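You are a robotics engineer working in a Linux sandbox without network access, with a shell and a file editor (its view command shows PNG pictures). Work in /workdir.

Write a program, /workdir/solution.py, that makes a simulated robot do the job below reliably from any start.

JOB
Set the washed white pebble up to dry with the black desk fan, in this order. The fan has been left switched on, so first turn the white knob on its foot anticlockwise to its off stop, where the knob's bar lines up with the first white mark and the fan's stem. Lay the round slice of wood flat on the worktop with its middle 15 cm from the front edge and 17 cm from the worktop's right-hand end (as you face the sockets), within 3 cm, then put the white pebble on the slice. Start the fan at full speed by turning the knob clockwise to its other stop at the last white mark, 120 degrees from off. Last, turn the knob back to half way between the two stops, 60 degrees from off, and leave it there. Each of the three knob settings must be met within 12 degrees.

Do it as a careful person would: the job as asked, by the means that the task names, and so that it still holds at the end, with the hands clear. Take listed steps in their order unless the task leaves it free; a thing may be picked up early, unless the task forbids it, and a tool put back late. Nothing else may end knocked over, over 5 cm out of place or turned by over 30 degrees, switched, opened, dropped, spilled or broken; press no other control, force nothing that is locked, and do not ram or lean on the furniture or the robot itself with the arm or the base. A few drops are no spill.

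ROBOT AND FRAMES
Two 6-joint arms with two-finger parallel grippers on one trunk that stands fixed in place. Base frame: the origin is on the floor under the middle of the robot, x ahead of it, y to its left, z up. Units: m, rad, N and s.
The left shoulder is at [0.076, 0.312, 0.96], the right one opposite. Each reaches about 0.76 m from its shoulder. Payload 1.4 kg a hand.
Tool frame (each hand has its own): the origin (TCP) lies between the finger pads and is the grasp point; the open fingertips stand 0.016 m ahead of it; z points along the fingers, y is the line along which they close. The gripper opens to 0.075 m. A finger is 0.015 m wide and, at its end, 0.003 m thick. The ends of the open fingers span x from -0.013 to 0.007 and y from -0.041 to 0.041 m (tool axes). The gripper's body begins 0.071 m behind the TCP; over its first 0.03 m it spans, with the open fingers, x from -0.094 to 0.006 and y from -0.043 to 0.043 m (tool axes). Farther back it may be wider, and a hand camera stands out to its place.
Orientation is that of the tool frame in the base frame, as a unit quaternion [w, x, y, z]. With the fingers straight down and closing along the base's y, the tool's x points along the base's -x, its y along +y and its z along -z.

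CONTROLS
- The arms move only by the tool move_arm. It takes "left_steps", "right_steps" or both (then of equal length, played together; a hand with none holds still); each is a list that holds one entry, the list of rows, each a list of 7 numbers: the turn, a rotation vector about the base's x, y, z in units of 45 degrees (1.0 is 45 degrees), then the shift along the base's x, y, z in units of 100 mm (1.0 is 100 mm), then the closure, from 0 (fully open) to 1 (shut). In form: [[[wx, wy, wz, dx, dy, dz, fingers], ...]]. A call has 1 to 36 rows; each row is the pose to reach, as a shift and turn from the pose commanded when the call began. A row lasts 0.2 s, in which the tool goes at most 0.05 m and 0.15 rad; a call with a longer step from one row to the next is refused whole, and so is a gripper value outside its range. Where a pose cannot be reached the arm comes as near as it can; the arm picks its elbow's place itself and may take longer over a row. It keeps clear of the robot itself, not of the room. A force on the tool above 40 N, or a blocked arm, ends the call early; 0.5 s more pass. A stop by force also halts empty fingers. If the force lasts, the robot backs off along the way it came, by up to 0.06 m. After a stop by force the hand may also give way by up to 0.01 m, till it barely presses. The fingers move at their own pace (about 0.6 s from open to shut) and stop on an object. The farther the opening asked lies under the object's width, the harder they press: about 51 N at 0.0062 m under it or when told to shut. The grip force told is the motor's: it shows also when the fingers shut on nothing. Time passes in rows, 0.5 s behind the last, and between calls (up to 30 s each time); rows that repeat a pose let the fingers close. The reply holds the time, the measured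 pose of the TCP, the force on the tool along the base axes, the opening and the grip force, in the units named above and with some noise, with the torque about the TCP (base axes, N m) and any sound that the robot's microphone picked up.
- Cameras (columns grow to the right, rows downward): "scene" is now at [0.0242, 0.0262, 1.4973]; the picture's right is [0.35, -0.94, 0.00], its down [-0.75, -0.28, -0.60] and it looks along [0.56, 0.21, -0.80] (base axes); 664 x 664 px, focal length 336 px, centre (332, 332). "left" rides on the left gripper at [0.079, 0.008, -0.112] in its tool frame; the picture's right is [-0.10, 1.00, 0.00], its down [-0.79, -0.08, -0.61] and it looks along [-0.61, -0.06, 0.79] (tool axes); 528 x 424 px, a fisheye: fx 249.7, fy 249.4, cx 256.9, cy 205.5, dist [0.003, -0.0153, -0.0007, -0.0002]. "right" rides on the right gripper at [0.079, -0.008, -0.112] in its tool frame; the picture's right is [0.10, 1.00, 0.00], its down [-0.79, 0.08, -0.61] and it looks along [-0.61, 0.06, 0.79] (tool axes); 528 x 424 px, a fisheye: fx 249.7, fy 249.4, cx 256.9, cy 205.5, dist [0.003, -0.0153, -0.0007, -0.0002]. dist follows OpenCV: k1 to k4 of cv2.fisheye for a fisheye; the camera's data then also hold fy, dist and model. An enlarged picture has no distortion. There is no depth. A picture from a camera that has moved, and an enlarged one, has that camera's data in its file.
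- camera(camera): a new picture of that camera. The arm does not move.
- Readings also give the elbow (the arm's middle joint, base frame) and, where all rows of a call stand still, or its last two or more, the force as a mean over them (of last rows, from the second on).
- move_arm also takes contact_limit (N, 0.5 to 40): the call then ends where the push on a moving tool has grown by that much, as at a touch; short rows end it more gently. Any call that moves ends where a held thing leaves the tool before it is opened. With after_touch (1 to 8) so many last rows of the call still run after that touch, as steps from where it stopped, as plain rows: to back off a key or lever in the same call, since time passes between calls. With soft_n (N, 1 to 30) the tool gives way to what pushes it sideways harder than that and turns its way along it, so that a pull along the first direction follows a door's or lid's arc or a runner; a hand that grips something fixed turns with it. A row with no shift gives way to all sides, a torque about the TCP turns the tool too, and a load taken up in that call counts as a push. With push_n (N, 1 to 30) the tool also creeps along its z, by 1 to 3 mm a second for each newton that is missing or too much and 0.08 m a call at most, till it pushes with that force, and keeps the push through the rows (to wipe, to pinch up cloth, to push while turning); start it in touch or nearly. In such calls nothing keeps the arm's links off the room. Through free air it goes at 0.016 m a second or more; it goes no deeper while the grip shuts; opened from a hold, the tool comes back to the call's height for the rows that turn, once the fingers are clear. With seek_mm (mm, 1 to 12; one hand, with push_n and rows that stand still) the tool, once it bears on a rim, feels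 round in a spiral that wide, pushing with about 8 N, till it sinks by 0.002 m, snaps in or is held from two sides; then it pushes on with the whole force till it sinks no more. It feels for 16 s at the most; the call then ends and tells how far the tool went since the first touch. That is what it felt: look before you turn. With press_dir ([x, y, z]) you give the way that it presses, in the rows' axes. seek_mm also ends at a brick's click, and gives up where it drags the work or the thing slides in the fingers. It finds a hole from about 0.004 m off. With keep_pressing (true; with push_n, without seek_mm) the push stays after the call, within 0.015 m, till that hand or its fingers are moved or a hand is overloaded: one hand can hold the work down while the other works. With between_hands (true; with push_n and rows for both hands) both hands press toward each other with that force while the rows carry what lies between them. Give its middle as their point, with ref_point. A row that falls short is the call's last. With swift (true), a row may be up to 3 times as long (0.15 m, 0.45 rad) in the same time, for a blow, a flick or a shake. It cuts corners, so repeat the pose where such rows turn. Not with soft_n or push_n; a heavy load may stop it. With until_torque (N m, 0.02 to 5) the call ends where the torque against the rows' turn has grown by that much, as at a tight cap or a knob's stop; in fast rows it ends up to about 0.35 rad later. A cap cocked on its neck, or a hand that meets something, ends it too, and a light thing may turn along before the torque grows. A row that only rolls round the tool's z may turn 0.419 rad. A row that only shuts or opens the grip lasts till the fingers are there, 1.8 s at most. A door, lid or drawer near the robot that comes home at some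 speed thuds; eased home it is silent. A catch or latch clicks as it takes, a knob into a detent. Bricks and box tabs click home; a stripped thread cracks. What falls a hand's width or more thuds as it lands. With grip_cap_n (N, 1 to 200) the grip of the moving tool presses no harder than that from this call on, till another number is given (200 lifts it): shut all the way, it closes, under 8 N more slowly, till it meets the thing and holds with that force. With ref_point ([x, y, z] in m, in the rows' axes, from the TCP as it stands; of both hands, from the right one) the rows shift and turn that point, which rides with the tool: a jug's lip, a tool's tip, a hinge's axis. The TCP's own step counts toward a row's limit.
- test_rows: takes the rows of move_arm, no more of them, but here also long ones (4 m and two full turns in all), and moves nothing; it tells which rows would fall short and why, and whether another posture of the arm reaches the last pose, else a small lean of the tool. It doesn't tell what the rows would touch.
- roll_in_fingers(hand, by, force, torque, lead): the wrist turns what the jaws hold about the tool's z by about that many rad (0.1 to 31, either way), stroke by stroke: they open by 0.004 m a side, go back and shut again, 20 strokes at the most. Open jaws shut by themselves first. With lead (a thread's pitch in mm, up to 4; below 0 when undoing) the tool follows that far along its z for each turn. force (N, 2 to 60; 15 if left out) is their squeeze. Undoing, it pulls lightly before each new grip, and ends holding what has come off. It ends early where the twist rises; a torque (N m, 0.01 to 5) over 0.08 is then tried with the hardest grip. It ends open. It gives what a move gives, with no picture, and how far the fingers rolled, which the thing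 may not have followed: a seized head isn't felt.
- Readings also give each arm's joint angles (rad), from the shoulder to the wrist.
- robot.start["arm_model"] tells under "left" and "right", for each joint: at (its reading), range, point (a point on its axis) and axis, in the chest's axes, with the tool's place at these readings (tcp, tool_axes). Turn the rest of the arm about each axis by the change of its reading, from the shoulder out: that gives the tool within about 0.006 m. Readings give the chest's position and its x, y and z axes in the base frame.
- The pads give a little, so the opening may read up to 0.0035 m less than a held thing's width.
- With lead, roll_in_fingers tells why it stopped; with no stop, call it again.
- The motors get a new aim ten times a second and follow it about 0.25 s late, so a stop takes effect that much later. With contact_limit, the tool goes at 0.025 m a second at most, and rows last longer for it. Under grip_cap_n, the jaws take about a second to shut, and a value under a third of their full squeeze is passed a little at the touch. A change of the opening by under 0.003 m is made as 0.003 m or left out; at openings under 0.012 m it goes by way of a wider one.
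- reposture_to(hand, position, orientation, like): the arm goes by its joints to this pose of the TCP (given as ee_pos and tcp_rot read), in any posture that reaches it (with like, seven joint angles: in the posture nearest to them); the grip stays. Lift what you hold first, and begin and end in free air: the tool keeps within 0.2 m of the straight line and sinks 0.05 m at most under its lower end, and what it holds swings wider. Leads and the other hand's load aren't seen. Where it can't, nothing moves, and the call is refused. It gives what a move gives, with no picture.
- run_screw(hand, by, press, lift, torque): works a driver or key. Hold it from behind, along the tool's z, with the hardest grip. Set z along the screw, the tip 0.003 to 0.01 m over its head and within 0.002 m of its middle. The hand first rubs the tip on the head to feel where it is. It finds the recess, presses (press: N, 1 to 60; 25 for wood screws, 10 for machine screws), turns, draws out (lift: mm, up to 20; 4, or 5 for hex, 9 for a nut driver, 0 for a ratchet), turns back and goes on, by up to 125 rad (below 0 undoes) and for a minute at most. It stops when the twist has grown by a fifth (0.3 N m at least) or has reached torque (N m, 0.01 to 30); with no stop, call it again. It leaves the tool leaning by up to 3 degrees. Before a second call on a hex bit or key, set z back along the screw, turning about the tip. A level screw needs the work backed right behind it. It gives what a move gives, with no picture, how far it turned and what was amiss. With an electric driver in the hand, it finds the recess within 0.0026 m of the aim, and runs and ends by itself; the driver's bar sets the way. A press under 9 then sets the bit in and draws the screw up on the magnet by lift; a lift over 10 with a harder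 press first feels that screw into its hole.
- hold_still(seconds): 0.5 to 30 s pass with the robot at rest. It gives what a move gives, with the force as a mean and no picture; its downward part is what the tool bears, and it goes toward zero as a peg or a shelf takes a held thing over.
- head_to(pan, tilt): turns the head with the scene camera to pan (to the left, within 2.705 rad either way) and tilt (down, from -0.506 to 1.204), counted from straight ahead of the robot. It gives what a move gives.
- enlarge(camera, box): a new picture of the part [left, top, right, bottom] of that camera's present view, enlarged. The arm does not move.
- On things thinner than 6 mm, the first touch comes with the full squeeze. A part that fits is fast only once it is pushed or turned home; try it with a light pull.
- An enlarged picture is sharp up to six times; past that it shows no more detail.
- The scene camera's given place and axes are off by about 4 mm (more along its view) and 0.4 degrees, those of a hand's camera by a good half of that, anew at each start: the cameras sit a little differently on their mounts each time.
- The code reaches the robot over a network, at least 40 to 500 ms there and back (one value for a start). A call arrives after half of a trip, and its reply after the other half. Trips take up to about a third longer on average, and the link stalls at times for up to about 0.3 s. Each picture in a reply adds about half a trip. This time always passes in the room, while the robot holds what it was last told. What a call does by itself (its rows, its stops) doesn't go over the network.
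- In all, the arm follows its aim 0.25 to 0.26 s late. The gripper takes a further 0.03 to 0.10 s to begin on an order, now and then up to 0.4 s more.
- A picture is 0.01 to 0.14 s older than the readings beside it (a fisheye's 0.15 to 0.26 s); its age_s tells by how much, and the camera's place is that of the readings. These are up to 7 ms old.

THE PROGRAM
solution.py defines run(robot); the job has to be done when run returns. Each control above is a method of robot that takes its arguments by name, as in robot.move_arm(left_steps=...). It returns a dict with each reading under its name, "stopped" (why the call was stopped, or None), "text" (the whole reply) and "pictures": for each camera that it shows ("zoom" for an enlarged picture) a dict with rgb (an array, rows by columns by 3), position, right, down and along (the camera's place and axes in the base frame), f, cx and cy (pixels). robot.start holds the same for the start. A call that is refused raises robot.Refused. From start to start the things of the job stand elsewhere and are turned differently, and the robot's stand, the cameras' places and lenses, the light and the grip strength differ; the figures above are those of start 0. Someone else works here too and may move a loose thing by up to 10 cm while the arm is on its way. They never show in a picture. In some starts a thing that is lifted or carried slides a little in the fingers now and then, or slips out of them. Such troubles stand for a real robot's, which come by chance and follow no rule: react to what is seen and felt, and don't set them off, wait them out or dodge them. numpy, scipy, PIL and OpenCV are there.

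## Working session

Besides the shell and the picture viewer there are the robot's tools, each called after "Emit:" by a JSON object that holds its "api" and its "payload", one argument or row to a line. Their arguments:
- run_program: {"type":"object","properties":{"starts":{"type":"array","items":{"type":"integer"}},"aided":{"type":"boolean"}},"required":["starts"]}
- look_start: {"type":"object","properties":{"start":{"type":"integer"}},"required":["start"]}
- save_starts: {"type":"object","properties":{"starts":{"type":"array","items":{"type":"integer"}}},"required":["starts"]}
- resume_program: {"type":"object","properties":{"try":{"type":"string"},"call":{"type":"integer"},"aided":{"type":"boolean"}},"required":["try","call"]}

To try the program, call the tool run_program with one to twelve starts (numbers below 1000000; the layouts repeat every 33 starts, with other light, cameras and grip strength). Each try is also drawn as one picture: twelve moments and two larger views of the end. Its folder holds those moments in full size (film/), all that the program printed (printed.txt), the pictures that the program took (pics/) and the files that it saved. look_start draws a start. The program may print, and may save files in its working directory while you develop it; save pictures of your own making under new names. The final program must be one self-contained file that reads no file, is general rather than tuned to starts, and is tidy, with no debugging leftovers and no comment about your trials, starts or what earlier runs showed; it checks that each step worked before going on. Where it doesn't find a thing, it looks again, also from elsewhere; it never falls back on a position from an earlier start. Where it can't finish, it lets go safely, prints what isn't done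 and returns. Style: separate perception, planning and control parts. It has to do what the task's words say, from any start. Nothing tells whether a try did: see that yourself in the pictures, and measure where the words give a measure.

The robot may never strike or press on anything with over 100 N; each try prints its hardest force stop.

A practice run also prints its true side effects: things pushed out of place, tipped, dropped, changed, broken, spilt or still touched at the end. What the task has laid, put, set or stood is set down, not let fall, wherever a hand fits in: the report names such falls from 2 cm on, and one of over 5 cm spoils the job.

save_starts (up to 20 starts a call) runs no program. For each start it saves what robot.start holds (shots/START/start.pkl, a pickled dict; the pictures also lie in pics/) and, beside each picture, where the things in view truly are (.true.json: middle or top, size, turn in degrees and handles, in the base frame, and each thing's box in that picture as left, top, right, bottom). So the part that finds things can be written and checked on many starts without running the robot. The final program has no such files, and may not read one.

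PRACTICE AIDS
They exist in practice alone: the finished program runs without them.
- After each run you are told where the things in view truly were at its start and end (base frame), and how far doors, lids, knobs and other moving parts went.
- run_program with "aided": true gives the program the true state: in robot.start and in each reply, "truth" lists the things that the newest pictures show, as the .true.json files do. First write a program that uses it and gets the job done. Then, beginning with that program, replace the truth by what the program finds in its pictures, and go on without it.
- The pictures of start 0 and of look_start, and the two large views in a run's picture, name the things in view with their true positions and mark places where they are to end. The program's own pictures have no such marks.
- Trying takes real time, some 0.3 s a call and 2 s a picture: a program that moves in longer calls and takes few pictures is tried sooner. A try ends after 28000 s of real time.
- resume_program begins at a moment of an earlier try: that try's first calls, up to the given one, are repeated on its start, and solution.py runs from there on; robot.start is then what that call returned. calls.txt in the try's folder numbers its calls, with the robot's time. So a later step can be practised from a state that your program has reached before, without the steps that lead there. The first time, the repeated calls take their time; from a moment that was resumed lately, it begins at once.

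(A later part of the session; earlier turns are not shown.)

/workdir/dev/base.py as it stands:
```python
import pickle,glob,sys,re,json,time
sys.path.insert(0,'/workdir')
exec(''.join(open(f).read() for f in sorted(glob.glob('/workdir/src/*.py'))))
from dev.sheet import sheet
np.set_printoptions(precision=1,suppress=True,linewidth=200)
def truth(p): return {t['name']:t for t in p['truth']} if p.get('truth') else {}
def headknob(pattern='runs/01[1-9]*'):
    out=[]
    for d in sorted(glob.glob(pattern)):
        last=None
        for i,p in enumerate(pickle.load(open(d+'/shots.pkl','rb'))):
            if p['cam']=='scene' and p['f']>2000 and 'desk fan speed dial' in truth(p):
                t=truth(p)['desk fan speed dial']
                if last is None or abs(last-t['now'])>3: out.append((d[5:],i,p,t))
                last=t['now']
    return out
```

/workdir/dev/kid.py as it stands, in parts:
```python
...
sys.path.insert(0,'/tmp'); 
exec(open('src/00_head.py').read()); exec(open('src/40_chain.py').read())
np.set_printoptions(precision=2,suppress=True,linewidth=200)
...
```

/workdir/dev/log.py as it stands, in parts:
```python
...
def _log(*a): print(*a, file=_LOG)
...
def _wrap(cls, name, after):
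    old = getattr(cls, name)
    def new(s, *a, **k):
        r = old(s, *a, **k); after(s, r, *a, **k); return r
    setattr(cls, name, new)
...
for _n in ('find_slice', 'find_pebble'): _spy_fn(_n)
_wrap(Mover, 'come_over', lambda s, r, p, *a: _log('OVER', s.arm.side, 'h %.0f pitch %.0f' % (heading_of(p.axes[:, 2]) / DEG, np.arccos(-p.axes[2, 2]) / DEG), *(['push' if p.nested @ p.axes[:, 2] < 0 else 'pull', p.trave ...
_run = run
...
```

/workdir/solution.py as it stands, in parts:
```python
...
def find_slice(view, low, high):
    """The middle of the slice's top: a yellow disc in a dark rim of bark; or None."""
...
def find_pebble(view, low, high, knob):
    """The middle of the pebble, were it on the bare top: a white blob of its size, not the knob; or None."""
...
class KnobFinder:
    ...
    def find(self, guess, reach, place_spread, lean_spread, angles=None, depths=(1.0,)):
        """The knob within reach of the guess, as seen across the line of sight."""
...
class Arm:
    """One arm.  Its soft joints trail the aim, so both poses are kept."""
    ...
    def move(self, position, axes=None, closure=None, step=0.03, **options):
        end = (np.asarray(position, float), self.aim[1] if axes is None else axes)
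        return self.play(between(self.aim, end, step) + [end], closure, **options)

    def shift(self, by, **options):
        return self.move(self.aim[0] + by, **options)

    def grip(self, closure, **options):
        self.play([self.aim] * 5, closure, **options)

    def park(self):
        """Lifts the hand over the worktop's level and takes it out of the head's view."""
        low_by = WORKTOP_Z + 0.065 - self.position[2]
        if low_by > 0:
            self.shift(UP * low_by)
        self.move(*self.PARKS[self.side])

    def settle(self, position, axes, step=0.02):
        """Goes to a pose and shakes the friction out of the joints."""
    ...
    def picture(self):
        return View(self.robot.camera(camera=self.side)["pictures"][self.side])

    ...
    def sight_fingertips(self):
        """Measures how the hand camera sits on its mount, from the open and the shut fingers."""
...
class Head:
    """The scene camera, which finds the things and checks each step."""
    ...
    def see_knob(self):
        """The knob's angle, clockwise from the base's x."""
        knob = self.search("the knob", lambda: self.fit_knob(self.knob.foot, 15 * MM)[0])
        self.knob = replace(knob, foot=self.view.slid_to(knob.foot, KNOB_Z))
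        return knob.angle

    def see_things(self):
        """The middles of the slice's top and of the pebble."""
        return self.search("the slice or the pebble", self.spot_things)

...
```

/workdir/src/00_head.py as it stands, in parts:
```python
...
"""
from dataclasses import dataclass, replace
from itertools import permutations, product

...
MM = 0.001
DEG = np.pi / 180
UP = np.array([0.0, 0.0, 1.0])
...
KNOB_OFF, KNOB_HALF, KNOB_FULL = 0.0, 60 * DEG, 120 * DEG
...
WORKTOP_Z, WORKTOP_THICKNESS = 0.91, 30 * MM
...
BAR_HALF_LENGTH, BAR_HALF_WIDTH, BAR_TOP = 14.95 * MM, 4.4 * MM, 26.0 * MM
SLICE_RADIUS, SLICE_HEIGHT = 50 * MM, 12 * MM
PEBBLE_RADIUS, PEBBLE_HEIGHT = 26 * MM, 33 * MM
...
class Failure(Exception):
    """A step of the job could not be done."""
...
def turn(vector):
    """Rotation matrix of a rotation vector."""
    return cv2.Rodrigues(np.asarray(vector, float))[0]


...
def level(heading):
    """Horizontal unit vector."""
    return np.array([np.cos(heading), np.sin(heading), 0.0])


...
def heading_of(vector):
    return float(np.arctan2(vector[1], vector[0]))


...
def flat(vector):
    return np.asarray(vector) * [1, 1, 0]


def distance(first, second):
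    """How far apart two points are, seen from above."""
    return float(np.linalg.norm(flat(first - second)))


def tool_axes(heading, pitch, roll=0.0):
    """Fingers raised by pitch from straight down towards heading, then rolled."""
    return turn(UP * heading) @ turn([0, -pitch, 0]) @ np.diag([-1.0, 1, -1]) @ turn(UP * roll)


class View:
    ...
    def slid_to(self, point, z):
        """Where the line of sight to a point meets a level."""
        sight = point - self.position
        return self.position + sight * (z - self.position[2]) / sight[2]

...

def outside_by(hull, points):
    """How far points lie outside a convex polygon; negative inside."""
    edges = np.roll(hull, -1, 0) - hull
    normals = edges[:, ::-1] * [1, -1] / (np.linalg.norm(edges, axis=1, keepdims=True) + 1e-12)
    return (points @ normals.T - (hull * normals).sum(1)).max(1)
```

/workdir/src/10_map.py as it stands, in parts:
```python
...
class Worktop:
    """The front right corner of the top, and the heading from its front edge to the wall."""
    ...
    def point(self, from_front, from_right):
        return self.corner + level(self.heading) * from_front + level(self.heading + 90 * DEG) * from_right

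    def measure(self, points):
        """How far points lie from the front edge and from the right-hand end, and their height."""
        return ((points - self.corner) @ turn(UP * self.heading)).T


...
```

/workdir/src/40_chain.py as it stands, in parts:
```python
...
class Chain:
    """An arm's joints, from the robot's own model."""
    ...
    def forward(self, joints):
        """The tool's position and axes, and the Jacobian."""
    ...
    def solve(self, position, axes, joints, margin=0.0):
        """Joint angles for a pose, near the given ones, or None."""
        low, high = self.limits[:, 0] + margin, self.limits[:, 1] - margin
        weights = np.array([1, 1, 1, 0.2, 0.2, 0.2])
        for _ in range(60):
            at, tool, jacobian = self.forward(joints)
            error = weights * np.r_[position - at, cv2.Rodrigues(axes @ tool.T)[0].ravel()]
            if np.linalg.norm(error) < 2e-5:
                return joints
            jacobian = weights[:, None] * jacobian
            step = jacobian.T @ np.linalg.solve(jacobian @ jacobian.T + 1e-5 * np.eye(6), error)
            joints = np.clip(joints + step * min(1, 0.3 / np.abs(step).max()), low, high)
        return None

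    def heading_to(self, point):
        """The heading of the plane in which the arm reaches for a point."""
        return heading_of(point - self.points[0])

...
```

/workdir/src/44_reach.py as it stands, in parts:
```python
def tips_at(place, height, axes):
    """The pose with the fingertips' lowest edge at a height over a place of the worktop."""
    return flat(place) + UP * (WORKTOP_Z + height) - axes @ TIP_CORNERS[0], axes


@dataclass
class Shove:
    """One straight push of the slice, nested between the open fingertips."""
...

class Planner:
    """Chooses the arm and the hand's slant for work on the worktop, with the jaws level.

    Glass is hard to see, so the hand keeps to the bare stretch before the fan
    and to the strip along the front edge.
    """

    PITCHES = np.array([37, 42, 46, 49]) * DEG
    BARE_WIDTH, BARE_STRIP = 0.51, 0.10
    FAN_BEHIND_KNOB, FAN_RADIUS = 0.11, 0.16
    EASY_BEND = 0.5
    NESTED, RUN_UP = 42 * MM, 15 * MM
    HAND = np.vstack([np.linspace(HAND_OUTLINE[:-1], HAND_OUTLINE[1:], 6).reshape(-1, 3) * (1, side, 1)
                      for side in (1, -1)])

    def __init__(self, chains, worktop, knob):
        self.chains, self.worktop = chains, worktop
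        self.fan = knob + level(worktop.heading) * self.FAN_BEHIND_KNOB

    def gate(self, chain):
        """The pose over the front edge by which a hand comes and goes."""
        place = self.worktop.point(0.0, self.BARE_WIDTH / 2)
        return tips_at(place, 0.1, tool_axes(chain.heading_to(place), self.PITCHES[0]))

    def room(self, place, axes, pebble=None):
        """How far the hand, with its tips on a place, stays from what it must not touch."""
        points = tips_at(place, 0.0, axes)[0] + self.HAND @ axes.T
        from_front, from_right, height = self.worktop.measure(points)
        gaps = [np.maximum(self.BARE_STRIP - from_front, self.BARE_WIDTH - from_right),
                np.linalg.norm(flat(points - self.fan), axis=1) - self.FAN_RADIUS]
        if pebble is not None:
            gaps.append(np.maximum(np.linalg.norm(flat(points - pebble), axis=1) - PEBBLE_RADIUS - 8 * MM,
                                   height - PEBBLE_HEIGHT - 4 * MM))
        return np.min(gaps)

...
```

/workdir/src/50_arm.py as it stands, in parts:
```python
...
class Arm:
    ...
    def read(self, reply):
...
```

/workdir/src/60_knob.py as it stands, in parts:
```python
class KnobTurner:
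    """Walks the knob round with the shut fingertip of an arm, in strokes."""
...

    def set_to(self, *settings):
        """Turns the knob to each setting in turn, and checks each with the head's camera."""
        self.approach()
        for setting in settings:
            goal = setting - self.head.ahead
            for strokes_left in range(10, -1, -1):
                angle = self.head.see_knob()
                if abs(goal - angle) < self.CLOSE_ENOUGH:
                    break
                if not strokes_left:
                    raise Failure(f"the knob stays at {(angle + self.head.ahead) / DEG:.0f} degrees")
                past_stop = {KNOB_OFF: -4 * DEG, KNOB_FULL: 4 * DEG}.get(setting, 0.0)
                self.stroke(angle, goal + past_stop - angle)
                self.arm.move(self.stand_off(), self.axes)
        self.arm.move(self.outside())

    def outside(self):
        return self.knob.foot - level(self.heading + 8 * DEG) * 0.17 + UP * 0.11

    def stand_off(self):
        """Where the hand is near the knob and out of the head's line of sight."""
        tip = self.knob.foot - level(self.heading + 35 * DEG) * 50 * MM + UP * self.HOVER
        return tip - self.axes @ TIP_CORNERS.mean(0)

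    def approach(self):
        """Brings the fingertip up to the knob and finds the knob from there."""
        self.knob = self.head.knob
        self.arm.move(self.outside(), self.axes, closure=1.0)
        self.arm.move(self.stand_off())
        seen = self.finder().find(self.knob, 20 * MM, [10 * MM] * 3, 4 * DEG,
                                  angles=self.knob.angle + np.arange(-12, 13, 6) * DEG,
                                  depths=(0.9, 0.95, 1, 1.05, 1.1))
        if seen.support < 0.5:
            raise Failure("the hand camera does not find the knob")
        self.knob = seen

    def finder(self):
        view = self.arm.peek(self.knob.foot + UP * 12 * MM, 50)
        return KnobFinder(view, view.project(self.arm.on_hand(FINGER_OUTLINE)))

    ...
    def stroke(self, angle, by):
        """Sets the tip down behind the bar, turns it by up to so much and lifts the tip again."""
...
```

Emit:
{"api": "run_program", "payload": {
  "starts": [0,1],
  "aided": true
}}

```text
start 0: the program ran to its end; ended at 130 s after 65 calls; force stops 4, the hardest at 40 N; side effects: none; picture: runs/018_start0/film.png
truly, at the start (base frame, m): desk fan speed dial middle [0.663, 0.02, 0.957], turned to 85.0 degrees (shut 0.0, open 120.0); wood plaque middle [0.418, 0.189, 0.916], turned 130.0 degrees; spot before the fan top [0.448, 0.02, 0.91], turned 0.0 degrees; white quartz pebble middle [0.564, 0.219, 0.926], turned 96.0 degrees; measuring jug middle [0.478, 0.46, 0.982], turned -90.0 degrees; kettle switch middle [0.621, 0.423, 0.948], turned to 0.0 degrees (shut 0.0, open 14.0)
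truly, at the end (base frame, m): desk fan speed dial middle [0.663, 0.02, 0.957], turned to 85.0 degrees (shut 0.0, open 120.0); wood plaque middle [0.418, 0.189, 0.916], turned 130.0 degrees; spot before the fan top [0.448, 0.02, 0.91], turned 0.0 degrees; white quartz pebble middle [0.564, 0.219, 0.926], turned 96.0 degrees; measuring jug middle [0.478, 0.46, 0.982], turned -90.0 degrees; kettle switch middle [0.621, 0.423, 0.948], turned to 0.0 degrees (shut 0.0, open 14.0); desk fan middle [0.733, 0.02, 1.109], turned -90.0 degrees; desk fan vanes middle [0.691, 0.02, 1.175], turned to 55.8 degrees (shut 0.0, open 180.0)
truly, parts that move: desk fan speed dial turns from 0 (shut) to 120 (open) degrees: 85 at the start, 85 to 85 on the way, 85 at the end; kettle switch turns from 0 (shut) to 14 (open) degrees: 0 at the start, 0 to 0 on the way, 0 at the end; desk fan vanes turns from 0 (shut) to 180 (open) degrees: 55.8 at the start, 55.8 to 55.8 on the way, 55.8 at the end; right cupboard door turns from 0 (shut) to 94 (open) degrees: 0 at the start, 0 to 0 on the way, 0 at the end
49 12 0 False z 909 [17  2  1] F-1,0 STOP
49 12 35 False z 909 [18 13 -1] F1,0 STOP
49 4 0 False z 909 [21  1  1] F-5,1 [49 -1  1] F-5,3 [79 -1  1] F-5,2 [111  -1   1] F-6,-1
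44 8 0 False z 909 [26  2 -1] F-6,3 [55  2 -1] F-4,1 [84  2  0] F-5,1 [115   2   0] F-6,3
37 0 0 False z 911 [28  1  1] F-2,0 [59  1  1] F-5,-1 [89  2  2] F-5,-1 [120   2   2] F-8,-2
42 5 0 True z 909 [22  1  1] F-6,4 [51  1  1] F-5,2 [81  1  1] F-6,4 [111   1   2] F-6,1
37 12 70 False z 910 [ 6 17  1] F-8,6 [17 44  2] F-7,6 [28 72  1] F-8,5 [ 39 100   2] F-6,5

start 1: the program ran to its end; ended at 109 s after 57 calls; force stops 7, the hardest at 40 N; side effects: none; picture: runs/018_start1/film.png
truly, at the start (base frame, m): desk fan speed dial middle [0.713, -0.13, 0.957], turned to 85.0 degrees (shut 0.0, open 120.0); wood plaque middle [0.493, 0.114, 0.916], turned -169.0 degrees; spot before the fan top [0.498, -0.13, 0.91], turned 0.0 degrees; white quartz pebble middle [0.606, 0.086, 0.926], turned -21.0 degrees; measuring jug middle [0.528, 0.31, 0.982], turned -90.0 degrees; kettle switch middle [0.671, 0.273, 0.948], turned to 0.0 degrees (shut 0.0, open 14.0); left cupboard door middle [0.397, 0.311, 0.51], turned to 0.0 degrees (shut 0.0, open 94.0); right cupboard door middle [0.397, -0.082, 0.51], turned to 0.0 degrees (shut 0.0, open 94.0)
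truly, at the end (base frame, m): desk fan speed dial middle [0.713, -0.13, 0.957], turned to 85.0 degrees (shut 0.0, open 120.0); wood plaque middle [0.493, 0.114, 0.916], turned -169.0 degrees; spot before the fan top [0.498, -0.13, 0.91], turned 0.0 degrees; white quartz pebble middle [0.606, 0.086, 0.926], turned -21.0 degrees; measuring jug middle [0.528, 0.31, 0.982], turned -90.0 degrees; desk fan middle [0.783, -0.13, 1.109], turned -90.0 degrees; desk fan vanes middle [0.741, -0.13, 1.175], turned to 55.8 degrees (shut 0.0, open 180.0); kettle switch middle [0.671, 0.273, 0.948], turned to 0.0 degrees (shut 0.0, open 14.0)
truly, parts that move: desk fan speed dial turns from 0 (shut) to 120 (open) degrees: 85 at the start, 85 to 85 on the way, 85 at the end; kettle switch turns from 0 (shut) to 14 (open) degrees: 0 at the start, 0 to 0 on the way, 0 at the end; left cupboard door turns from 0 (shut) to 94 (open) degrees: 0 at the start, 0 to 0 on the way, 0 at the end; right cupboard door turns from 0 (shut) to 94 (open) degrees: 0 at the start, 0 to 0 on the way, 0 at the end; desk fan vanes turns from 0 (shut) to 180 (open) degrees: 55.8 at the start, 55.8 to 55.8 on the way, 55.8 at the end
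49 12 0 False z 907 [3 0 1] F-0,0 STOP
49 12 35 False z 906 [ 7  2 -1] F-0,0 STOP
49 4 0 False z 906 [15  0  0] F0,-0 STOP
44 8 0 False z 907 [14  0  1] F1,-0 STOP
37 0 0 False z 908 [21  0  1] F-6,3 [55  0  2] F-5,0 [84 -1  1] F-5,1 [119  -1   2] F-6,-1
42 5 0 True z 907 [17  0  1] F1,0 STOP
37 12 70 False z 909 [ 6 16  2] F-7,7 [17 43  2] F-8,7 [27 70  2] F-8,8 [38 98  2] F-7,6
```

```bash
cd /workdir && python - <<'E'
p='src/40_chain.py'; s=open(p).read()
a=s.index("        weights = np.array([1, 1, 1, 0.2"); b=s.index("            jacobian = weights[:, None]")
s=s[:a]+'''        weights, misses = np.array([1, 1, 1, 0.2, 0.2, 0.2]), [np.inf] * 3
        while True:
            at, tool, jacobian = self.forward(joints)
            error = weights * np.r_[position - at, cv2.Rodrigues(axes @ tool.T)[0].ravel()]
            misses.append(np.linalg.norm(error))
            if misses[-1] < 2e-5:
                return joints
            if misses[-1] > 0.95 * misses[-4]:
                return None
'''+s[b:]
s=s.replace('''low, high)
        return None
''','''low, high)
''')
open(p,'w').write(s)
p='src/44_reach.py'; s=open(p).read()
a=s.index("@dataclass\nclass Shove"); b=s.index("class Planner")
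s=s[:a]+'''@dataclass(frozen=True)
class Hold:
    """An arm with the slant of its hand; the jaws are level."""
    chain: Chain
    heading: float
    pitch: float

    @property
    def axes(self):
        return tool_axes(self.heading, self.pitch)

    def beyond(self, place, by):
        return place + level(self.heading) * by


'''+s[b:]
a=s.index("    def room(self")
s=s[:a]+'''    def room(self, hold, place, pebble=None):
        """How far the hand, with its tips on a place, stays from what it must not touch."""
        position, axes = tips_at(place, 0.0, hold.axes)
        points = position + self.HAND @ axes.T
        from_front, from_right, height = self.worktop.measure(points)
        gaps = [np.maximum(self.BARE_STRIP - from_front, self.BARE_WIDTH - from_right),
                np.linalg.norm(flat(points - self.fan), axis=1) - self.FAN_RADIUS]
        if pebble is not None:
            gaps.append(np.maximum(np.linalg.norm(flat(points - pebble), axis=1) - PEBBLE_RADIUS - 8 * MM,
                                   height - PEBBLE_HEIGHT - 4 * MM))
        return np.min(gaps)

    def bend(self, hold, place):
        """The elbow's bend with the tips just over a place; 0 when that is out of reach."""
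        position, axes = tips_at(place, 45 * MM, hold.axes)
        joints = np.array([hold.chain.heading_to(position - 0.2 * axes[:, 2]), 0.7, 1.0, 0.9, 1.57, 0.0])
        joints = hold.chain.solve(position, axes, joints, margin=0.08)
        return 0.0 if joints is None else joints[2]

    def path_is_free(self, start, end, pebble):
        apart = np.linalg.norm(flat(np.linspace(start, end, 20) - pebble), axis=1)
        return apart.min() >= min(SLICE_RADIUS + PEBBLE_RADIUS + 6 * MM, apart[0], apart[-1])

    def draw(self, start, goal, pebble):
        """The hold and the end of the first of the fewest straight draws that bring the slice to the goal."""
        grid = product(np.arange(0.06, 0.29, 0.03), np.arange(0.08, 0.45, 0.045))
        stops = [start, goal] + [self.worktop.point(*spot) for spot in grid]
        holds = [Hold(chain, heading * DEG, pitch) for chain in self.chains
                 for heading in range(-120, 121, 12) for pitch in self.PITCHES[:3]]

        @cache
        def fits(hold, stop):
            tips = hold.beyond(stops[stop], self.NESTED + (0 if stop == 1 else self.RUN_UP))
            return self.room(hold, tips, pebble) > 0 and self.bend(hold, tips) > self.EASY_BEND

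        def hold_for(first, last):
            back = stops[first] - stops[last]
            if first == last or not self.path_is_free(stops[first], stops[last], pebble):
                return None
            skews = {hold: abs((hold.heading - heading_of(back) + np.pi) % (2 * np.pi) - np.pi) for hold in holds}
            near = sorted((hold for hold in holds if skews[hold] < self.MOST_SKEW), key=lambda h: skews[h] + 2 * h.pitch)
            return next((hold for hold in near if fits(hold, first) and fits(hold, last)), None)

        order = sorted(range(2, len(stops)), key=lambda k: distance(start, stops[k]) + distance(stops[k], goal))
        ends = [1]
        for _ in range(3):
            for end in ends:
                hold = hold_for(0, end)
                if hold:
                    return hold, stops[end]
            ends = [k for k in order if k not in ends and any(hold_for(k, end) for end in ends)]
        raise Failure("there is no way to slide the slice to its place")

    def carry(self, start, end):
        """The holds at the two ends that give most room and ease."""
        best, best_merit = None, -np.inf
        for chain, pitch in product(self.chains, self.PITCHES):
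            last = Hold(chain, chain.heading_to(end), pitch)
            last_bend = self.bend(last, end)
            for skew in np.arange(-50, 51, 10) * DEG:
                first = Hold(chain, chain.heading_to(start) + skew, pitch)
                room, bend = self.room(first, start), min(last_bend, self.bend(first, start))
                merit = min(room / (20 * MM), 1) + 3 * min(bend, self.EASY_BEND) - pitch - 0.3 * abs(skew)
                if bend > 0 and room > -10 * MM and merit > best_merit:
                    best, best_merit = (first, last), merit
        if best is None:
            raise Failure("neither hand can get at the pebble")
        return best


'''
s=s.replace("NESTED, RUN_UP = 42 * MM, 15 * MM","NESTED, RUN_UP, MOST_SKEW = 42 * MM, 15 * MM, 33 * DEG")
open(p,'w').write(s)
p='src/00_head.py'; s=open(p).read()
s=s.replace("from itertools","from functools import cache\nfrom itertools")
open(p,'w').write(s)
E
python --version
cat > dev/t7.py <<'E'
exec(open('dev/base.py').read())
s=pickle.load(open('shots/0/start.pkl','rb')); C=[Chain(s,k) for k in ('left','right')]
for K in eval(sys.argv[1]):
    K=np.array([*K,0.946]); W=Worktop(K+(-0.365,-0.17,-0.036),0.); G=W.point(.15,.17); P=Planner(C,W,K); p=K+(-0.105,0.2,-.02); print(K*1000); T=0
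    for x in (-0.1,-0.15,-0.2,-0.25,-0.3,-0.33):
        row=[]
        for y in (0.32,0.28,0.24,0.2,0.12,0.04,-0.03):
            w=K+(x,y,-.024); n=''
            if distance(w,p)<.078: row.append('     .'); continue
            try:
                while distance(w,G)>.005 and len(n)<4:
                    t=time.time(); h,w=P.draw(w,G,p); T=max(T,time.time()-t); n+='lr'[h.chain is C[1]]
            except Failure: n+='X'
            row.append('%6s'%n)
        print('%5.2f'%x,*row,flush=True)
    print('slowest %.1f'%T)
E
(timeout 550 python dev/t7.py "[(.663,.02),(.663,-.18)]" > /tmp/a1.txt &  timeout 550 python dev/t7.py "[(.713,-.13),(.663,-.03)]" > /tmp/a2.txt; wait); cat /tmp/a1.txt /tmp/a2.txt
```

```text
Python 3.13.15
[663.  20. 946.]
-0.10      X      X      .      .      X      X      X
-0.15      X      X      .      .     lr      l      l
-0.20      X    llr     lr     lr     lr      r      l
-0.25      X    llr     lr     lr      r      r      l
-0.30      X     lr     lr     lr      r     rl     lr
-0.33    llr    llr     lr    llr      r     rl     lr
slowest 2.5
[ 663. -180.  946.]
-0.10      X      X      .      .      X      X      X
-0.15      X      X      .      .      r      r      r
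-0.20      X     lr      r      r      r      r      r
-0.25      X     lr      r      r      r      r     rr
-0.30      X     rr      r      r      r     lr    rlr
-0.33      r      r      r      r      r     lr     lr
slowest 2.6
[ 713. -130.  946.]
-0.10      X      X      .      .      X      X      X
-0.15      X      X      .      .      X      r      r
-0.20      X    llr     lr     lr      r      r      r
-0.25      X    lrr     rr      r      r     lr     rr
-0.30      X     lr      r      r      r     lr     lr
-0.33      X      r      r      r     rr     lr     lr
slowest 3.8
[663. -30. 946.]
-0.10      X      X      .      .      X      X      X
-0.15      X      X      .      .     lr      r      r
-0.20      X    llr     lr     lr      r      r      l
-0.25      X    llr     lr     lr      r      r      l
-0.30      X     lr     lr      r      r     rl     lr
-0.33      X      X     rr      r      r     rl     lr
slowest 3.1
```

```bash
cd /workdir && python - <<'E'
p='src/44_reach.py'; s=open(p).read()
s=s.replace("    FAN_BEHIND_KNOB, FAN_RADIUS = 0.11, 0.16\n","")
s=s.replace('''        self.fan = knob + level(worktop.heading) * self.FAN_BEHIND_KNOB
''','''        self.foot, self.cage = (knob + turn(UP * worktop.heading) @ part for part in (FAN_FOOT, FAN_CAGE))
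''')
a=s.index("        gaps = [np.maximum(self.BARE_STRIP"); b=s.index("        return np.min(gaps)")
s=s[:a]+'''        gaps = [np.maximum(self.BARE_STRIP - from_front, self.BARE_WIDTH - from_right),
                np.linalg.norm(points - self.cage, axis=1) - FAN_CAGE_RADIUS]
        for middle, radius, top in ((self.foot, FAN_FOOT_RADIUS, 0.07), (pebble, PEBBLE_RADIUS, PEBBLE_HEIGHT)):
            if middle is not None:
                gaps.append(np.maximum(np.linalg.norm(flat(points - middle), axis=1) - radius - 4 * MM, height - top)
                            - 4 * MM)
'''+s[b:]
open(p,'w').write(s)
p='src/00_head.py'; s=open(p).read()
s=s.replace('''SLICE_RADIUS, SLICE_HEIGHT''','''FAN_FOOT, FAN_FOOT_RADIUS = np.array([0.07, 0, 0]), 0.1  # from the knob
FAN_CAGE, FAN_CAGE_RADIUS = np.array([0.11, 0, 0.24]), 0.17
SLICE_RADIUS, SLICE_HEIGHT''',1)
open(p,'w').write(s)

p='src/60_knob.py'; s=open(p).read()
a=s.index("    def set_to"); b=s.index("    def outside")
s=s[:a]+'''    def set_to(self, *settings):
        """Turns the knob to each setting in turn, and parks the arm."""
        self.knob = self.head.knob
        self.arm.move(self.outside(), self.axes, closure=1.0)
        try:
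            self.approach()
            for setting in settings:
                self.turn_to(setting)
        finally:
            self.arm.move(self.stand_off(), self.axes)
            self.arm.move(self.outside())
            self.arm.park()

    def turn_to(self, setting):
        """Strokes the bar till the head's camera sees it at the setting."""
        goal = setting - self.head.ahead
        for strokes_left in range(10, -1, -1):
            angle = self.head.see_knob()
            if abs(goal - angle) < self.CLOSE_ENOUGH:
                return
            if not strokes_left:
                raise Failure(f"the knob stays at {(angle + self.head.ahead) / DEG:.0f} degrees")
            past_stop = {KNOB_OFF: -4 * DEG, KNOB_FULL: 4 * DEG}.get(setting, 0.0)
            self.stroke(angle, goal + past_stop - angle)
            self.arm.move(self.stand_off(), self.axes)

'''+s[b:]
s=s.replace('''        self.knob = self.head.knob
        self.arm.move(self.outside(), self.axes, closure=1.0)
        self.arm.move(self.stand_off())
        seen = self.finder().find(self.knob, 20 * MM, [10 * MM] * 3, 4 * DEG,
                                  angles=self.knob.angle + ''','''        angle = self.head.see_knob()
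        self.arm.move(self.stand_off())
        seen = self.finder().find(self.knob, 20 * MM, [10 * MM] * 3, 4 * DEG,
                                  angles=angle + ''')
open(p,'w').write(s)
E
cat > src/70_mover.py <<'E'
class Mover:
    """Slides the slice and carries the pebble.  Each try ends with the arm parked."""

    HOVER, CARRY = 60 * MM, 32 * MM
    UNMOVED = 30 * MM

    def __init__(self, arms, head):
        self.arms, self.head = arms, head
        self.planner = Planner([arm.chain for arm in arms], head.worktop, head.knob.foot)
        self.arm = None

    @contextmanager
    def hand_over(self, hold, place):
        """Brings the open hand over a place, and afterwards takes it away, empty."""
        arm = self.arm = next(arm for arm in self.arms if arm.chain is hold.chain)
        arm.move(*self.planner.gate(hold.chain), closure=0.0)
        try:
            arm.settle(*tips_at(place, self.HOVER, hold.axes), step=0.03)
            yield arm
        finally:
            self.let_go()
            arm.move(*tips_at(arm.tips(), self.HOVER, arm.aim[1]), step=0.015)
            arm.move(*self.planner.gate(hold.chain))
            arm.park()

    def lower(self, height, step):
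        """Lets the hand straight down till the fingertips are aimed at a height over the worktop."""
        position, axes = self.arm.aim
        self.arm.move(flat(position) + UP * tips_at(position, height, axes)[0][2], step=step)

    def holding(self):
        return self.arm.closure > 0 and abs(self.arm.gap - 2 * PEBBLE_RADIUS) < 9 * MM

    def let_go(self, onto=0.0):
        """Sets down what is held on something of a height, and opens the hand."""
        if self.holding():
            self.lower(onto - 8 * MM, 6 * MM)
        if self.arm.closure > 0:
            self.arm.grip(0.0)

    def slide_slice(self, wood, pebble):
        """Draws the slice to its place, or part of the way, nested behind the open fingertips."""
        hold, end = self.planner.draw(wood, self.head.goal, pebble)
        with self.hand_over(hold, hold.beyond(wood, -30 * MM)) as arm:
            seen = find_slice(arm.picture(), wood - 0.12, wood + 0.12)
            if seen is None or distance(seen, wood) > self.UNMOVED:
                return
            arm.settle(*tips_at(hold.beyond(seen, Planner.NESTED + Planner.RUN_UP), 45 * MM, hold.axes))
            self.lower(-18 * MM, 12 * MM)
            arm.picture()
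            arm.move(flat(arm.aim[0]) + UP * (arm.position[2] - 13 * MM))
            for _ in range(4):
                left = flat(hold.beyond(end, Planner.NESTED) - arm.tips())
                if np.linalg.norm(left) < 4 * MM or not arm.shift(left, step=0.012):
                    break
            arm.picture()
            arm.move(arm.position + UP * 15 * MM, step=8 * MM)

    def carry_pebble(self, pebble, to):
        """Takes the pebble up and sets it down on a point."""
        first, last = self.planner.carry(pebble, to)
        with self.hand_over(first, pebble) as arm:
            view = arm.picture()
            seen = find_pebble(view, pebble - 0.12, pebble + 0.12, self.head.knob.foot)
            seen = None if seen is None else view.slid_to(seen, pebble[2])
            if seen is None or distance(seen, pebble) > self.UNMOVED:
                return
            arm.settle(*tips_at(first.beyond(seen, 3 * MM), self.HOVER, first.axes))
            self.lower(-8 * MM, 12 * MM)
            arm.picture()
            arm.grip(1.0)
            if self.holding():
                self.lower(self.CARRY + 12 * MM, 12 * MM)
            if self.holding():
                arm.move(*tips_at(last.beyond(to, 5 * MM), self.CARRY + 12 * MM, last.axes), step=0.02)
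            if self.holding():
                arm.settle(*tips_at(last.beyond(to, 5 * MM), self.CARRY, last.axes))
            arm.picture()
            self.let_go(to[2] - WORKTOP_Z)


E
cat > src/90_job.py <<'E'
# ----------------------------------------------------------------------- job

class Job:
    """The steps in their order, each checked with the head's camera."""

    SLICE_PLACED, SLICE_STILL_THERE, PEBBLE_PLACED = 14 * MM, 24 * MM, 22 * MM

    def __init__(self, robot):
        self.robot = robot
        self.arms = [Arm(robot, "left"), Arm(robot, "right")]
        self.head = self.turner = self.mover = None

    def look_round(self):
        for arm in self.arms:
            arm.park()
        self.head = Head(self.robot)
        self.arms[1].sight_fingertips()
        self.turner = KnobTurner(self.arms[1], self.head)
        self.mover = Mover(self.arms, self.head)

    def switch_off(self):
        self.turner.set_to(KNOB_OFF)

    def arrange(self):
        """Looks, and does whatever comes next, till the pebble lies on the slice in its place."""
        near_misses = 0
        for _ in range(14):
            wood, pebble = self.head.see_things()
            miss, stacked = distance(wood, self.head.goal), distance(pebble, wood) < SLICE_RADIUS
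            near_misses += miss < self.SLICE_STILL_THERE
            if miss > (self.SLICE_STILL_THERE if stacked or near_misses > 2 else self.SLICE_PLACED):
                if stacked:
                    self.mover.carry_pebble(pebble, self.mover.planner.spare_place(wood))
                else:
                    self.mover.slide_slice(wood, pebble)
            elif distance(pebble, wood) > self.PEBBLE_PLACED:
                self.mover.carry_pebble(pebble, wood)
            else:
                return
        raise Failure("the slice and the pebble do not stay where they are put")

    def start_fan(self):
        self.turner.set_to(KNOB_FULL, KNOB_HALF)

    def holds(self):
        wood, pebble = self.head.see_things()
        angle = self.head.see_knob() + self.head.ahead
        return (distance(wood, self.head.goal) < self.SLICE_STILL_THERE + 3 * MM
                and distance(pebble, wood) < self.PEBBLE_PLACED + 5 * MM and abs(angle - KNOB_HALF) < 9 * DEG)


def run(robot):
    job = Job(robot)
    steps = [("turn the fan off", job.switch_off),
             ("lay the slice in its place and the pebble on it", job.arrange),
             ("turn the fan to full speed and back to half", job.start_fan)]
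    done = 0
    try:
        job.look_round()
        for _ in range(2):
            for done, (_, step) in enumerate(steps):
                try:
                    step()
                except Failure:
                    step()
            if job.holds():
                print("Done: the pebble lies on the slice before the fan, which runs at half speed.")
                return
        done = 0
        raise Failure("the things do not stay as they were left")
    except (Failure, robot.Refused) as trouble:
        print(f"Stopped, as {trouble}. Not done: " + "; ".join(name for name, _ in steps[done:]) + ".")
E
python - <<'E'
p='/workdir/src/44_reach.py'; s=open(p).read()
s=s.replace('''    def carry(self''','''    def spare_place(self, wood):
        """Where the pebble can lie while the slice is moved."""
        return max((self.worktop.point(0.24, from_right) for from_right in (0.1, 0.38)),
                   key=lambda place: distance(place, wood))

    def carry(self''')
open(p,'w').write(s)
p='/workdir/src/00_head.py'; s=open(p).read()
s=s.replace("from dataclasses","from contextlib import contextmanager\nfrom dataclasses")
open(p,'w').write(s)
p='/workdir/dev/log.py'; s=open(p).read()
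a=s.index("_wrap(Mover, 'come_over'"); b=s.index("\n",a)
s=s[:a]+'''def _h(h): return '%s h%.0f p%.0f' % ('r' if h.chain.points[0][1] < 0 else 'l', h.heading / DEG, h.pitch / DEG)
_wrap(Planner, 'draw', lambda s, r, *a: _log('PLAN draw', _h(r[0]), 'to', r[1][:2] / MM))
_wrap(Planner, 'carry', lambda s, r, *a: _log('PLAN carry', _h(r[0]), '->', _h(r[1])))'''+s[b:]
open(p,'w').write(s)
E
cat > dev/e7.py <<'E'
def run(robot):
    J=Job(robot); J.look_round()
    try: J.arrange()
    except Failure as f: print(f)
E
cat > dev/ms.sh <<'E'
for d in runs/$1_*; do echo "== $d"; grep "^THINGS\|^PLAN\|!!" $d/log.txt | sed 's/the force on the tool passed its limit/F/; s/\. \+/ /g; s/  */ /g; s/ 922 \]/]/; s/ 916\.\]/]/; s/ 910 \]/]/' | cut -c1-130; done
E
cat src/*.py dev/e7.py dev/log.py > solution.py
```

```text
(no output)
```

Emit:
{"api": "run_program", "payload": {
  "starts": [0,1,5,12,17,19],
  "aided": true
}}

```text
start 0: the program ran to its end; ended at 137 s after 62 calls; force stops 0; side effects: none; picture: runs/019_start0/film.png
truly, at the start (base frame, m): desk fan speed dial middle [0.663, 0.02, 0.957], turned to 85.0 degrees (shut 0.0, open 120.0); wood plaque middle [0.418, 0.189, 0.916], turned 130.0 degrees; spot before the fan top [0.448, 0.02, 0.91], turned 0.0 degrees; white quartz pebble middle [0.564, 0.219, 0.926], turned 96.0 degrees; measuring jug middle [0.478, 0.46, 0.982], turned -90.0 degrees; kettle switch middle [0.621, 0.423, 0.948], turned to 0.0 degrees (shut 0.0, open 14.0)
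truly, at the end (base frame, m): desk fan speed dial middle [0.663, 0.02, 0.957], turned to 85.0 degrees (shut 0.0, open 120.0); wood plaque middle [0.446, 0.019, 0.916], turned 131.0 degrees; spot before the fan top [0.448, 0.02, 0.91], turned 0.0 degrees; white quartz pebble middle [0.45, 0.025, 0.938], turned 70.0 degrees; measuring jug middle [0.478, 0.46, 0.982], turned -90.0 degrees; kettle switch middle [0.621, 0.423, 0.948], turned to 0.0 degrees (shut 0.0, open 14.0)
truly, parts that move: desk fan speed dial turns from 0 (shut) to 120 (open) degrees: 85 at the start, 85 to 85 on the way, 85 at the end; kettle switch turns from 0 (shut) to 14 (open) degrees: 0 at the start, 0 to 0 on the way, 0 at the end; desk fan vanes turns from 0 (shut) to 180 (open) degrees: 55.8 at the start, 55.8 to 55.8 on the way, 55.8 at the end; kettle lid turns from 0 (shut) to 82 (open) degrees: -0 at the start, -0 to -0 on the way, -0 at the end; right cupboard door turns from 0 (shut) to 94 (open) degrees: 0 at the start, 0 to 0 on the way, 0 at the end; fan socket switch turns from -7 (shut) to 7 (open) degrees: 7 at the start, 7 to 7 on the way, 7 at the end

start 1: the program ran to its end; ended at 141 s after 63 calls; force stops 0; side effects: none; picture: runs/019_start1/film.png
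truly, at the start (base frame, m): desk fan speed dial middle [0.713, -0.13, 0.957], turned to 85.0 degrees (shut 0.0, open 120.0); wood plaque middle [0.493, 0.114, 0.916], turned -169.0 degrees; spot before the fan top [0.498, -0.13, 0.91], turned 0.0 degrees; white quartz pebble middle [0.606, 0.086, 0.926], turned -21.0 degrees; measuring jug middle [0.528, 0.31, 0.982], turned -90.0 degrees; kettle switch middle [0.671, 0.273, 0.948], turned to 0.0 degrees (shut 0.0, open 14.0); left cupboard door middle [0.397, 0.311, 0.51], turned to 0.0 degrees (shut 0.0, open 94.0); right cupboard door middle [0.397, -0.082, 0.51], turned to 0.0 degrees (shut 0.0, open 94.0)
truly, at the end (base frame, m): desk fan speed dial middle [0.713, -0.13, 0.957], turned to 85.0 degrees (shut 0.0, open 120.0); wood plaque middle [0.496, -0.13, 0.916], turned -154.0 degrees; spot before the fan top [0.498, -0.13, 0.91], turned 0.0 degrees; white quartz pebble middle [0.505, -0.132, 0.938], turned -37.0 degrees; measuring jug middle [0.528, 0.31, 0.982], turned -90.0 degrees; desk fan vanes middle [0.741, -0.13, 1.175], turned to 55.8 degrees (shut 0.0, open 180.0); desk fan middle [0.783, -0.13, 1.109], turned -90.0 degrees
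truly, parts that move: desk fan speed dial turns from 0 (shut) to 120 (open) degrees: 85 at the start, 85 to 85 on the way, 85 at the end; kettle switch turns from 0 (shut) to 14 (open) degrees: 0 at the start, 0 to 0 on the way, 0 at the end; left cupboard door turns from 0 (shut) to 94 (open) degrees: 0 at the start, 0 to 0 on the way, 0 at the end; right cupboard door turns from 0 (shut) to 94 (open) degrees: 0 at the start, 0 to 0 on the way, 0 at the end; desk fan vanes turns from 0 (shut) to 180 (open) degrees: 55.8 at the start, 55.8 to 55.8 on the way, 55.8 at the end; kettle lid turns from 0 (shut) to 82 (open) degrees: -0 at the start, -0 to -0 on the way, -0 at the end; fan socket switch turns from -7 (shut) to 7 (open) degrees: 7 at the start, 7 to 7 on the way, 7 at the end

start 5: the program ran to its end; ended at 66 s after 36 calls; force stops 0; side effects: none; picture: runs/019_start5/film.png
truly, at the start (base frame, m): desk fan speed dial middle [0.663, -0.03, 0.957], turned to 85.0 degrees (shut 0.0, open 120.0); wood plaque middle [0.41, 0.231, 0.916], turned -77.0 degrees; spot before the fan top [0.448, -0.03, 0.91], turned 0.0 degrees; white quartz pebble middle [0.534, 0.178, 0.926], turned -133.0 degrees; measuring jug middle [0.478, 0.41, 0.982], turned -90.0 degrees; kettle switch middle [0.621, 0.373, 0.948], turned to 0.0 degrees (shut 0.0, open 14.0); desk fan middle [0.733, -0.03, 1.109], turned -90.0 degrees
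truly, at the end (base frame, m): desk fan speed dial middle [0.663, -0.03, 0.957], turned to 85.0 degrees (shut 0.0, open 120.0); wood plaque middle [0.343, 0.153, 0.916], turned -64.0 degrees; spot before the fan top [0.448, -0.03, 0.91], turned 0.0 degrees; white quartz pebble middle [0.534, 0.178, 0.926], turned -133.0 degrees; measuring jug middle [0.478, 0.412, 0.982], turned -90.0 degrees; kettle switch middle [0.621, 0.373, 0.948], turned to 0.0 degrees (shut 0.0, open 14.0); desk fan vanes middle [0.691, -0.03, 1.175], turned to 55.8 degrees (shut 0.0, open 180.0); desk fan middle [0.733, -0.03, 1.109], turned -90.0 degrees
truly, parts that move: desk fan speed dial turns from 0 (shut) to 120 (open) degrees: 85 at the start, 85 to 85 on the way, 85 at the end; kettle switch turns from 0 (shut) to 14 (open) degrees: 0 at the start, 0 to 0 on the way, 0 at the end; desk fan vanes turns from 0 (shut) to 180 (open) degrees: 55.8 at the start, 55.8 to 55.8 on the way, 55.8 at the end; kettle lid turns from 0 (shut) to 82 (open) degrees: -0 at the start, -0 to -0 on the way, -0 at the end; right cupboard door turns from 0 (shut) to 94 (open) degrees: 0 at the start, 0 to 0 on the way, 0 at the end
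a place is out of the arm's reach

start 12: the program ran to its end; ended at 61 s after 34 calls; force stops 0; side effects: none; picture: runs/019_start12/film.png
truly, at the start (base frame, m): desk fan speed dial middle [0.713, -0.13, 0.957], turned to 85.0 degrees (shut 0.0, open 120.0); wood plaque middle [0.443, -0.041, 0.916], turned 117.0 degrees; spot before the fan top [0.498, -0.13, 0.91], turned 0.0 degrees; white quartz pebble middle [0.602, 0.021, 0.926], turned 15.0 degrees; measuring jug middle [0.528, 0.31, 0.982], turned -90.0 degrees; kettle switch middle [0.671, 0.273, 0.948], turned to 0.0 degrees (shut 0.0, open 14.0); left cupboard door middle [0.397, 0.311, 0.51], turned to 0.0 degrees (shut 0.0, open 94.0); right cupboard door middle [0.397, -0.082, 0.51], turned to 0.0 degrees (shut 0.0, open 94.0)
truly, at the end (base frame, m): desk fan speed dial middle [0.713, -0.13, 0.957], turned to 85.0 degrees (shut 0.0, open 120.0); wood plaque middle [0.505, -0.125, 0.916], turned 127.0 degrees; spot before the fan top [0.498, -0.13, 0.91], turned 0.0 degrees; white quartz pebble middle [0.602, 0.021, 0.926], turned 15.0 degrees; measuring jug middle [0.528, 0.31, 0.982], turned -90.0 degrees; desk fan vanes middle [0.741, -0.13, 1.175], turned to 55.8 degrees (shut 0.0, open 180.0); desk fan middle [0.783, -0.13, 1.109], turned -90.0 degrees
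truly, parts that move: desk fan speed dial turns from 0 (shut) to 120 (open) degrees: 85 at the start, 85 to 85 on the way, 85 at the end; kettle switch turns from 0 (shut) to 14 (open) degrees: 0 at the start, 0 to 0 on the way, 0 at the end; left cupboard door turns from 0 (shut) to 94 (open) degrees: 0 at the start, 0 to 0 on the way, 0 at the end; right cupboard door turns from 0 (shut) to 94 (open) degrees: 0 at the start, 0 to 0 on the way, 0 at the end; desk fan vanes turns from 0 (shut) to 180 (open) degrees: 55.8 at the start, 55.8 to 55.8 on the way, 55.8 at the end; kettle lid turns from 0 (shut) to 82 (open) degrees: -0 at the start, -0 to -0 on the way, -0 at the end; fan socket switch turns from -7 (shut) to 7 (open) degrees: 7 at the start, 7 to 7 on the way, 7 at the end
a place is out of the arm's reach

start 17: the program ran to its end; ended at 124 s after 64 calls; force stops 0; side effects: none; picture: runs/019_start17/film.png
truly, at the start (base frame, m): desk fan speed dial middle [0.663, -0.03, 0.957], turned to 85.0 degrees (shut 0.0, open 120.0); wood plaque middle [0.495, 0.243, 0.916], turned -178.0 degrees; spot before the fan top [0.448, -0.03, 0.91], turned 0.0 degrees; white quartz pebble middle [0.55, 0.12, 0.926], turned 1.0 degrees; measuring jug middle [0.478, 0.41, 0.982], turned -90.0 degrees; kettle switch middle [0.621, 0.373, 0.948], turned to 0.0 degrees (shut 0.0, open 14.0); desk fan middle [0.733, -0.03, 1.109], turned -90.0 degrees
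truly, at the end (base frame, m): desk fan speed dial middle [0.663, -0.03, 0.957], turned to 85.0 degrees (shut 0.0, open 120.0); wood plaque middle [0.444, -0.035, 0.916], turned -167.0 degrees; spot before the fan top [0.448, -0.03, 0.91], turned 0.0 degrees; white quartz pebble middle [0.443, -0.027, 0.938], turned -21.0 degrees; measuring jug middle [0.478, 0.41, 0.982], turned -90.0 degrees; kettle switch middle [0.621, 0.373, 0.948], turned to 0.0 degrees (shut 0.0, open 14.0); desk fan vanes middle [0.691, -0.03, 1.175], turned to 55.8 degrees (shut 0.0, open 180.0); desk fan middle [0.733, -0.03, 1.109], turned -90.0 degrees
truly, parts that move: desk fan speed dial turns from 0 (shut) to 120 (open) degrees: 85 at the start, 85 to 85 on the way, 85 at the end; kettle switch turns from 0 (shut) to 14 (open) degrees: 0 at the start, 0 to 0 on the way, 0 at the end; desk fan vanes turns from 0 (shut) to 180 (open) degrees: 55.8 at the start, 55.8 to 55.8 on the way, 55.8 at the end; kettle lid turns from 0 (shut) to 82 (open) degrees: -0 at the start, -0 to -0 on the way, -0 at the end; kettle socket switch turns from -7 (shut) to 7 (open) degrees: 7 at the start, 7 to 7 on the way, 7 at the end; right cupboard door turns from 0 (shut) to 94 (open) degrees: 0 at the start, 0 to 0 on the way, 0 at the end; fan socket switch turns from -7 (shut) to 7 (open) degrees: 7 at the start, 7 to 7 on the way, 7 at the end

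start 19: the program ran to its end; ended at 267 s after 110 calls; force stops 0; side effects: none; picture: runs/019_start19/film.png
truly, at the start (base frame, m): desk fan speed dial middle [0.663, -0.08, 0.957], turned to 85.0 degrees (shut 0.0, open 120.0); wood plaque middle [0.35, 0.187, 0.916], turned -172.0 degrees; spot before the fan top [0.448, -0.08, 0.91], turned 0.0 degrees; white quartz pebble middle [0.543, 0.086, 0.926], turned 31.0 degrees; measuring jug middle [0.478, 0.36, 0.982], turned -90.0 degrees; kettle switch middle [0.621, 0.323, 0.948], turned to 0.0 degrees (shut 0.0, open 14.0)
truly, at the end (base frame, m): desk fan speed dial middle [0.663, -0.08, 0.957], turned to 85.0 degrees (shut 0.0, open 120.0); wood plaque middle [0.394, 0.105, 0.916], turned -165.0 degrees; spot before the fan top [0.448, -0.08, 0.91], turned 0.0 degrees; white quartz pebble middle [0.543, 0.086, 0.926], turned 31.0 degrees; measuring jug middle [0.478, 0.36, 0.982], turned -90.0 degrees; desk fan vanes middle [0.691, -0.08, 1.175], turned to 55.8 degrees (shut 0.0, open 180.0); desk fan middle [0.733, -0.08, 1.109], turned -90.0 degrees; kettle switch middle [0.621, 0.323, 0.948], turned to 0.0 degrees (shut 0.0, open 14.0)
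truly, parts that move: desk fan speed dial turns from 0 (shut) to 120 (open) degrees: 85 at the start, 85 to 85 on the way, 85 at the end; kettle switch turns from 0 (shut) to 14 (open) degrees: 0 at the start, 0 to 0 on the way, 0 at the end; desk fan vanes turns from 0 (shut) to 180 (open) degrees: 55.8 at the start, 55.8 to 55.8 on the way, 55.8 at the end
the slice and the pebble do not stay where they are put
```

```bash
cd /workdir && sh dev/ms.sh 019 | awk '/start19/{f=1} {if(f&&n++>8) exit; print}'; grep "SEE find_slice" runs/019_start19/log.txt | head -6 | cut -c1-80
```

```text
== runs/019_start0
THINGS [419.6 191.2] [566.3 225.6 926.5] goal [447.5 23.1] true [418 189] [564 219 926.]
PLAN draw l h60 p37 to [417.5 113.1]
THINGS [416.9 115.4] [566.2 225.5 926.5] goal [447.5 23.1] true [416 113] [564 219 926.]
PLAN draw r h96 p46 to [447.5 23.1]
THINGS [447.6 23.1] [566.2 225.5 926.5] goal [447.5 23.1] true [446 20] [564 219 926.]
PLAN carry l h-8 p37 -> l h-36 p37
THINGS [447.2 22.2] [450.8 31.5 938.5] goal [447.5 23.1] true [446 19] [450 25 938.]
== runs/019_start1
THINGS [500.5 123.4] [616.1 97.9 926.5] goal [ 499.3 -123.3] true [493 114] [606 86 926.]
PLAN draw l h48 p46 to [470.1 56.9]
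THINGS [476.9 59.6] [616.1 97.9 926.5] goal [ 499.3 -123.3] true [470 50] [606 86 926.]
PLAN draw r h84 p46 to [ 499.3 -123.3]
THINGS [ 502.8 -121.3] [616.1 97.9 926.5] goal [ 499.3 -123.3] true [ 496 -130] [606 86 926.]
PLAN carry l h-20 p42 -> l h-44 p42
 !! ['left hand out of reach, approached as far as the arm can: row 4 (row 4: the arm is stretched; short by 0.011 m and 0.0 rad)'
THINGS [ 503.4 -121.6] [ 511.9 -121.4 938.5] goal [ 499.3 -123.3] true [ 496 -130] [ 505 -132 938.]
== runs/019_start12
THINGS [449.4 -37.2] [609.9 29 926.5] goal [ 499.6 -128] true [443 -41] [602 21 926.]
PLAN draw r h96 p37 to [ 499.6 -128 ]
THINGS [ 511.4 -121.2] [609.7 29.2 926.5] goal [ 499.6 -128] true [ 505 -125] [602 21 926.]
PLAN carry l h-26 p42 -> l h-43 p42
== runs/019_start17
THINGS [498.1 243.8] [553.8 124.4 926.5] goal [446.8 -30.5] true [495 243] [550 120 926.]
PLAN draw l h12 p42 to [386.8 149.5]
THINGS [381 153.5] [553.9 124.3 926.5] goal [446.8 -30.5] true [378 153] [550 120 926.]
PLAN draw r h96 p46 to [446.8 -30.5]
THINGS [446.6 -34] [553.9 124.4 926.5] goal [446.8 -30.5] true [444 -34] [550 120 926.]
PLAN carry l h-20 p37 -> l h-41 p37
THINGS [446.5 -34.4] [445.7 -23.2 938.5] goal [446.8 -30.5] true [444 -35] [443 -27 938.]
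== runs/019_start19
THINGS [352.1 183.5] [545.3 85.6 926.5] goal [447.9 -82.9] true [350 187] [543 86 926.]
PLAN draw r h72 p46 to [357.9 142.1]
THINGS [395.7 101.9] [545.4 85.6 926.5] goal [447.9 -82.9] true [394 105] [543 86 926.]
PLAN draw r h96 p42 to [447.9 -82.9]
THINGS [395.7 101.9] [545.4 85.6 926.5] goal [447.9 -82.9] true [394 105] [543 86 926.]
PLAN draw r h96 p42 to [447.9 -82.9]
THINGS [395.7 101.9] [545.4 85.6 926.5] goal [447.9 -82.9] true [394 105] [543 86 926.]
PLAN draw r h96 p42 to [447.9 -82.9]
SEE find_slice [352.1 183.5 922. ] true [350. 187. 916.] [543.  86. 926.]
SEE find_slice None true [394. 105. 916.] [543.  86. 926.]
SEE find_slice [395.7 101.9 922. ] true [394. 105. 916.] [543.  86. 926.]
SEE find_slice [384.9 143.6 922. ] true [394. 105. 916.] [543.  86. 926.]
SEE find_slice [395.7 101.9 922. ] true [394. 105. 916.] [543.  86. 926.]
SEE find_slice [384.  144.6 922. ] true [394. 105. 916.] [543.  86. 926.]
```

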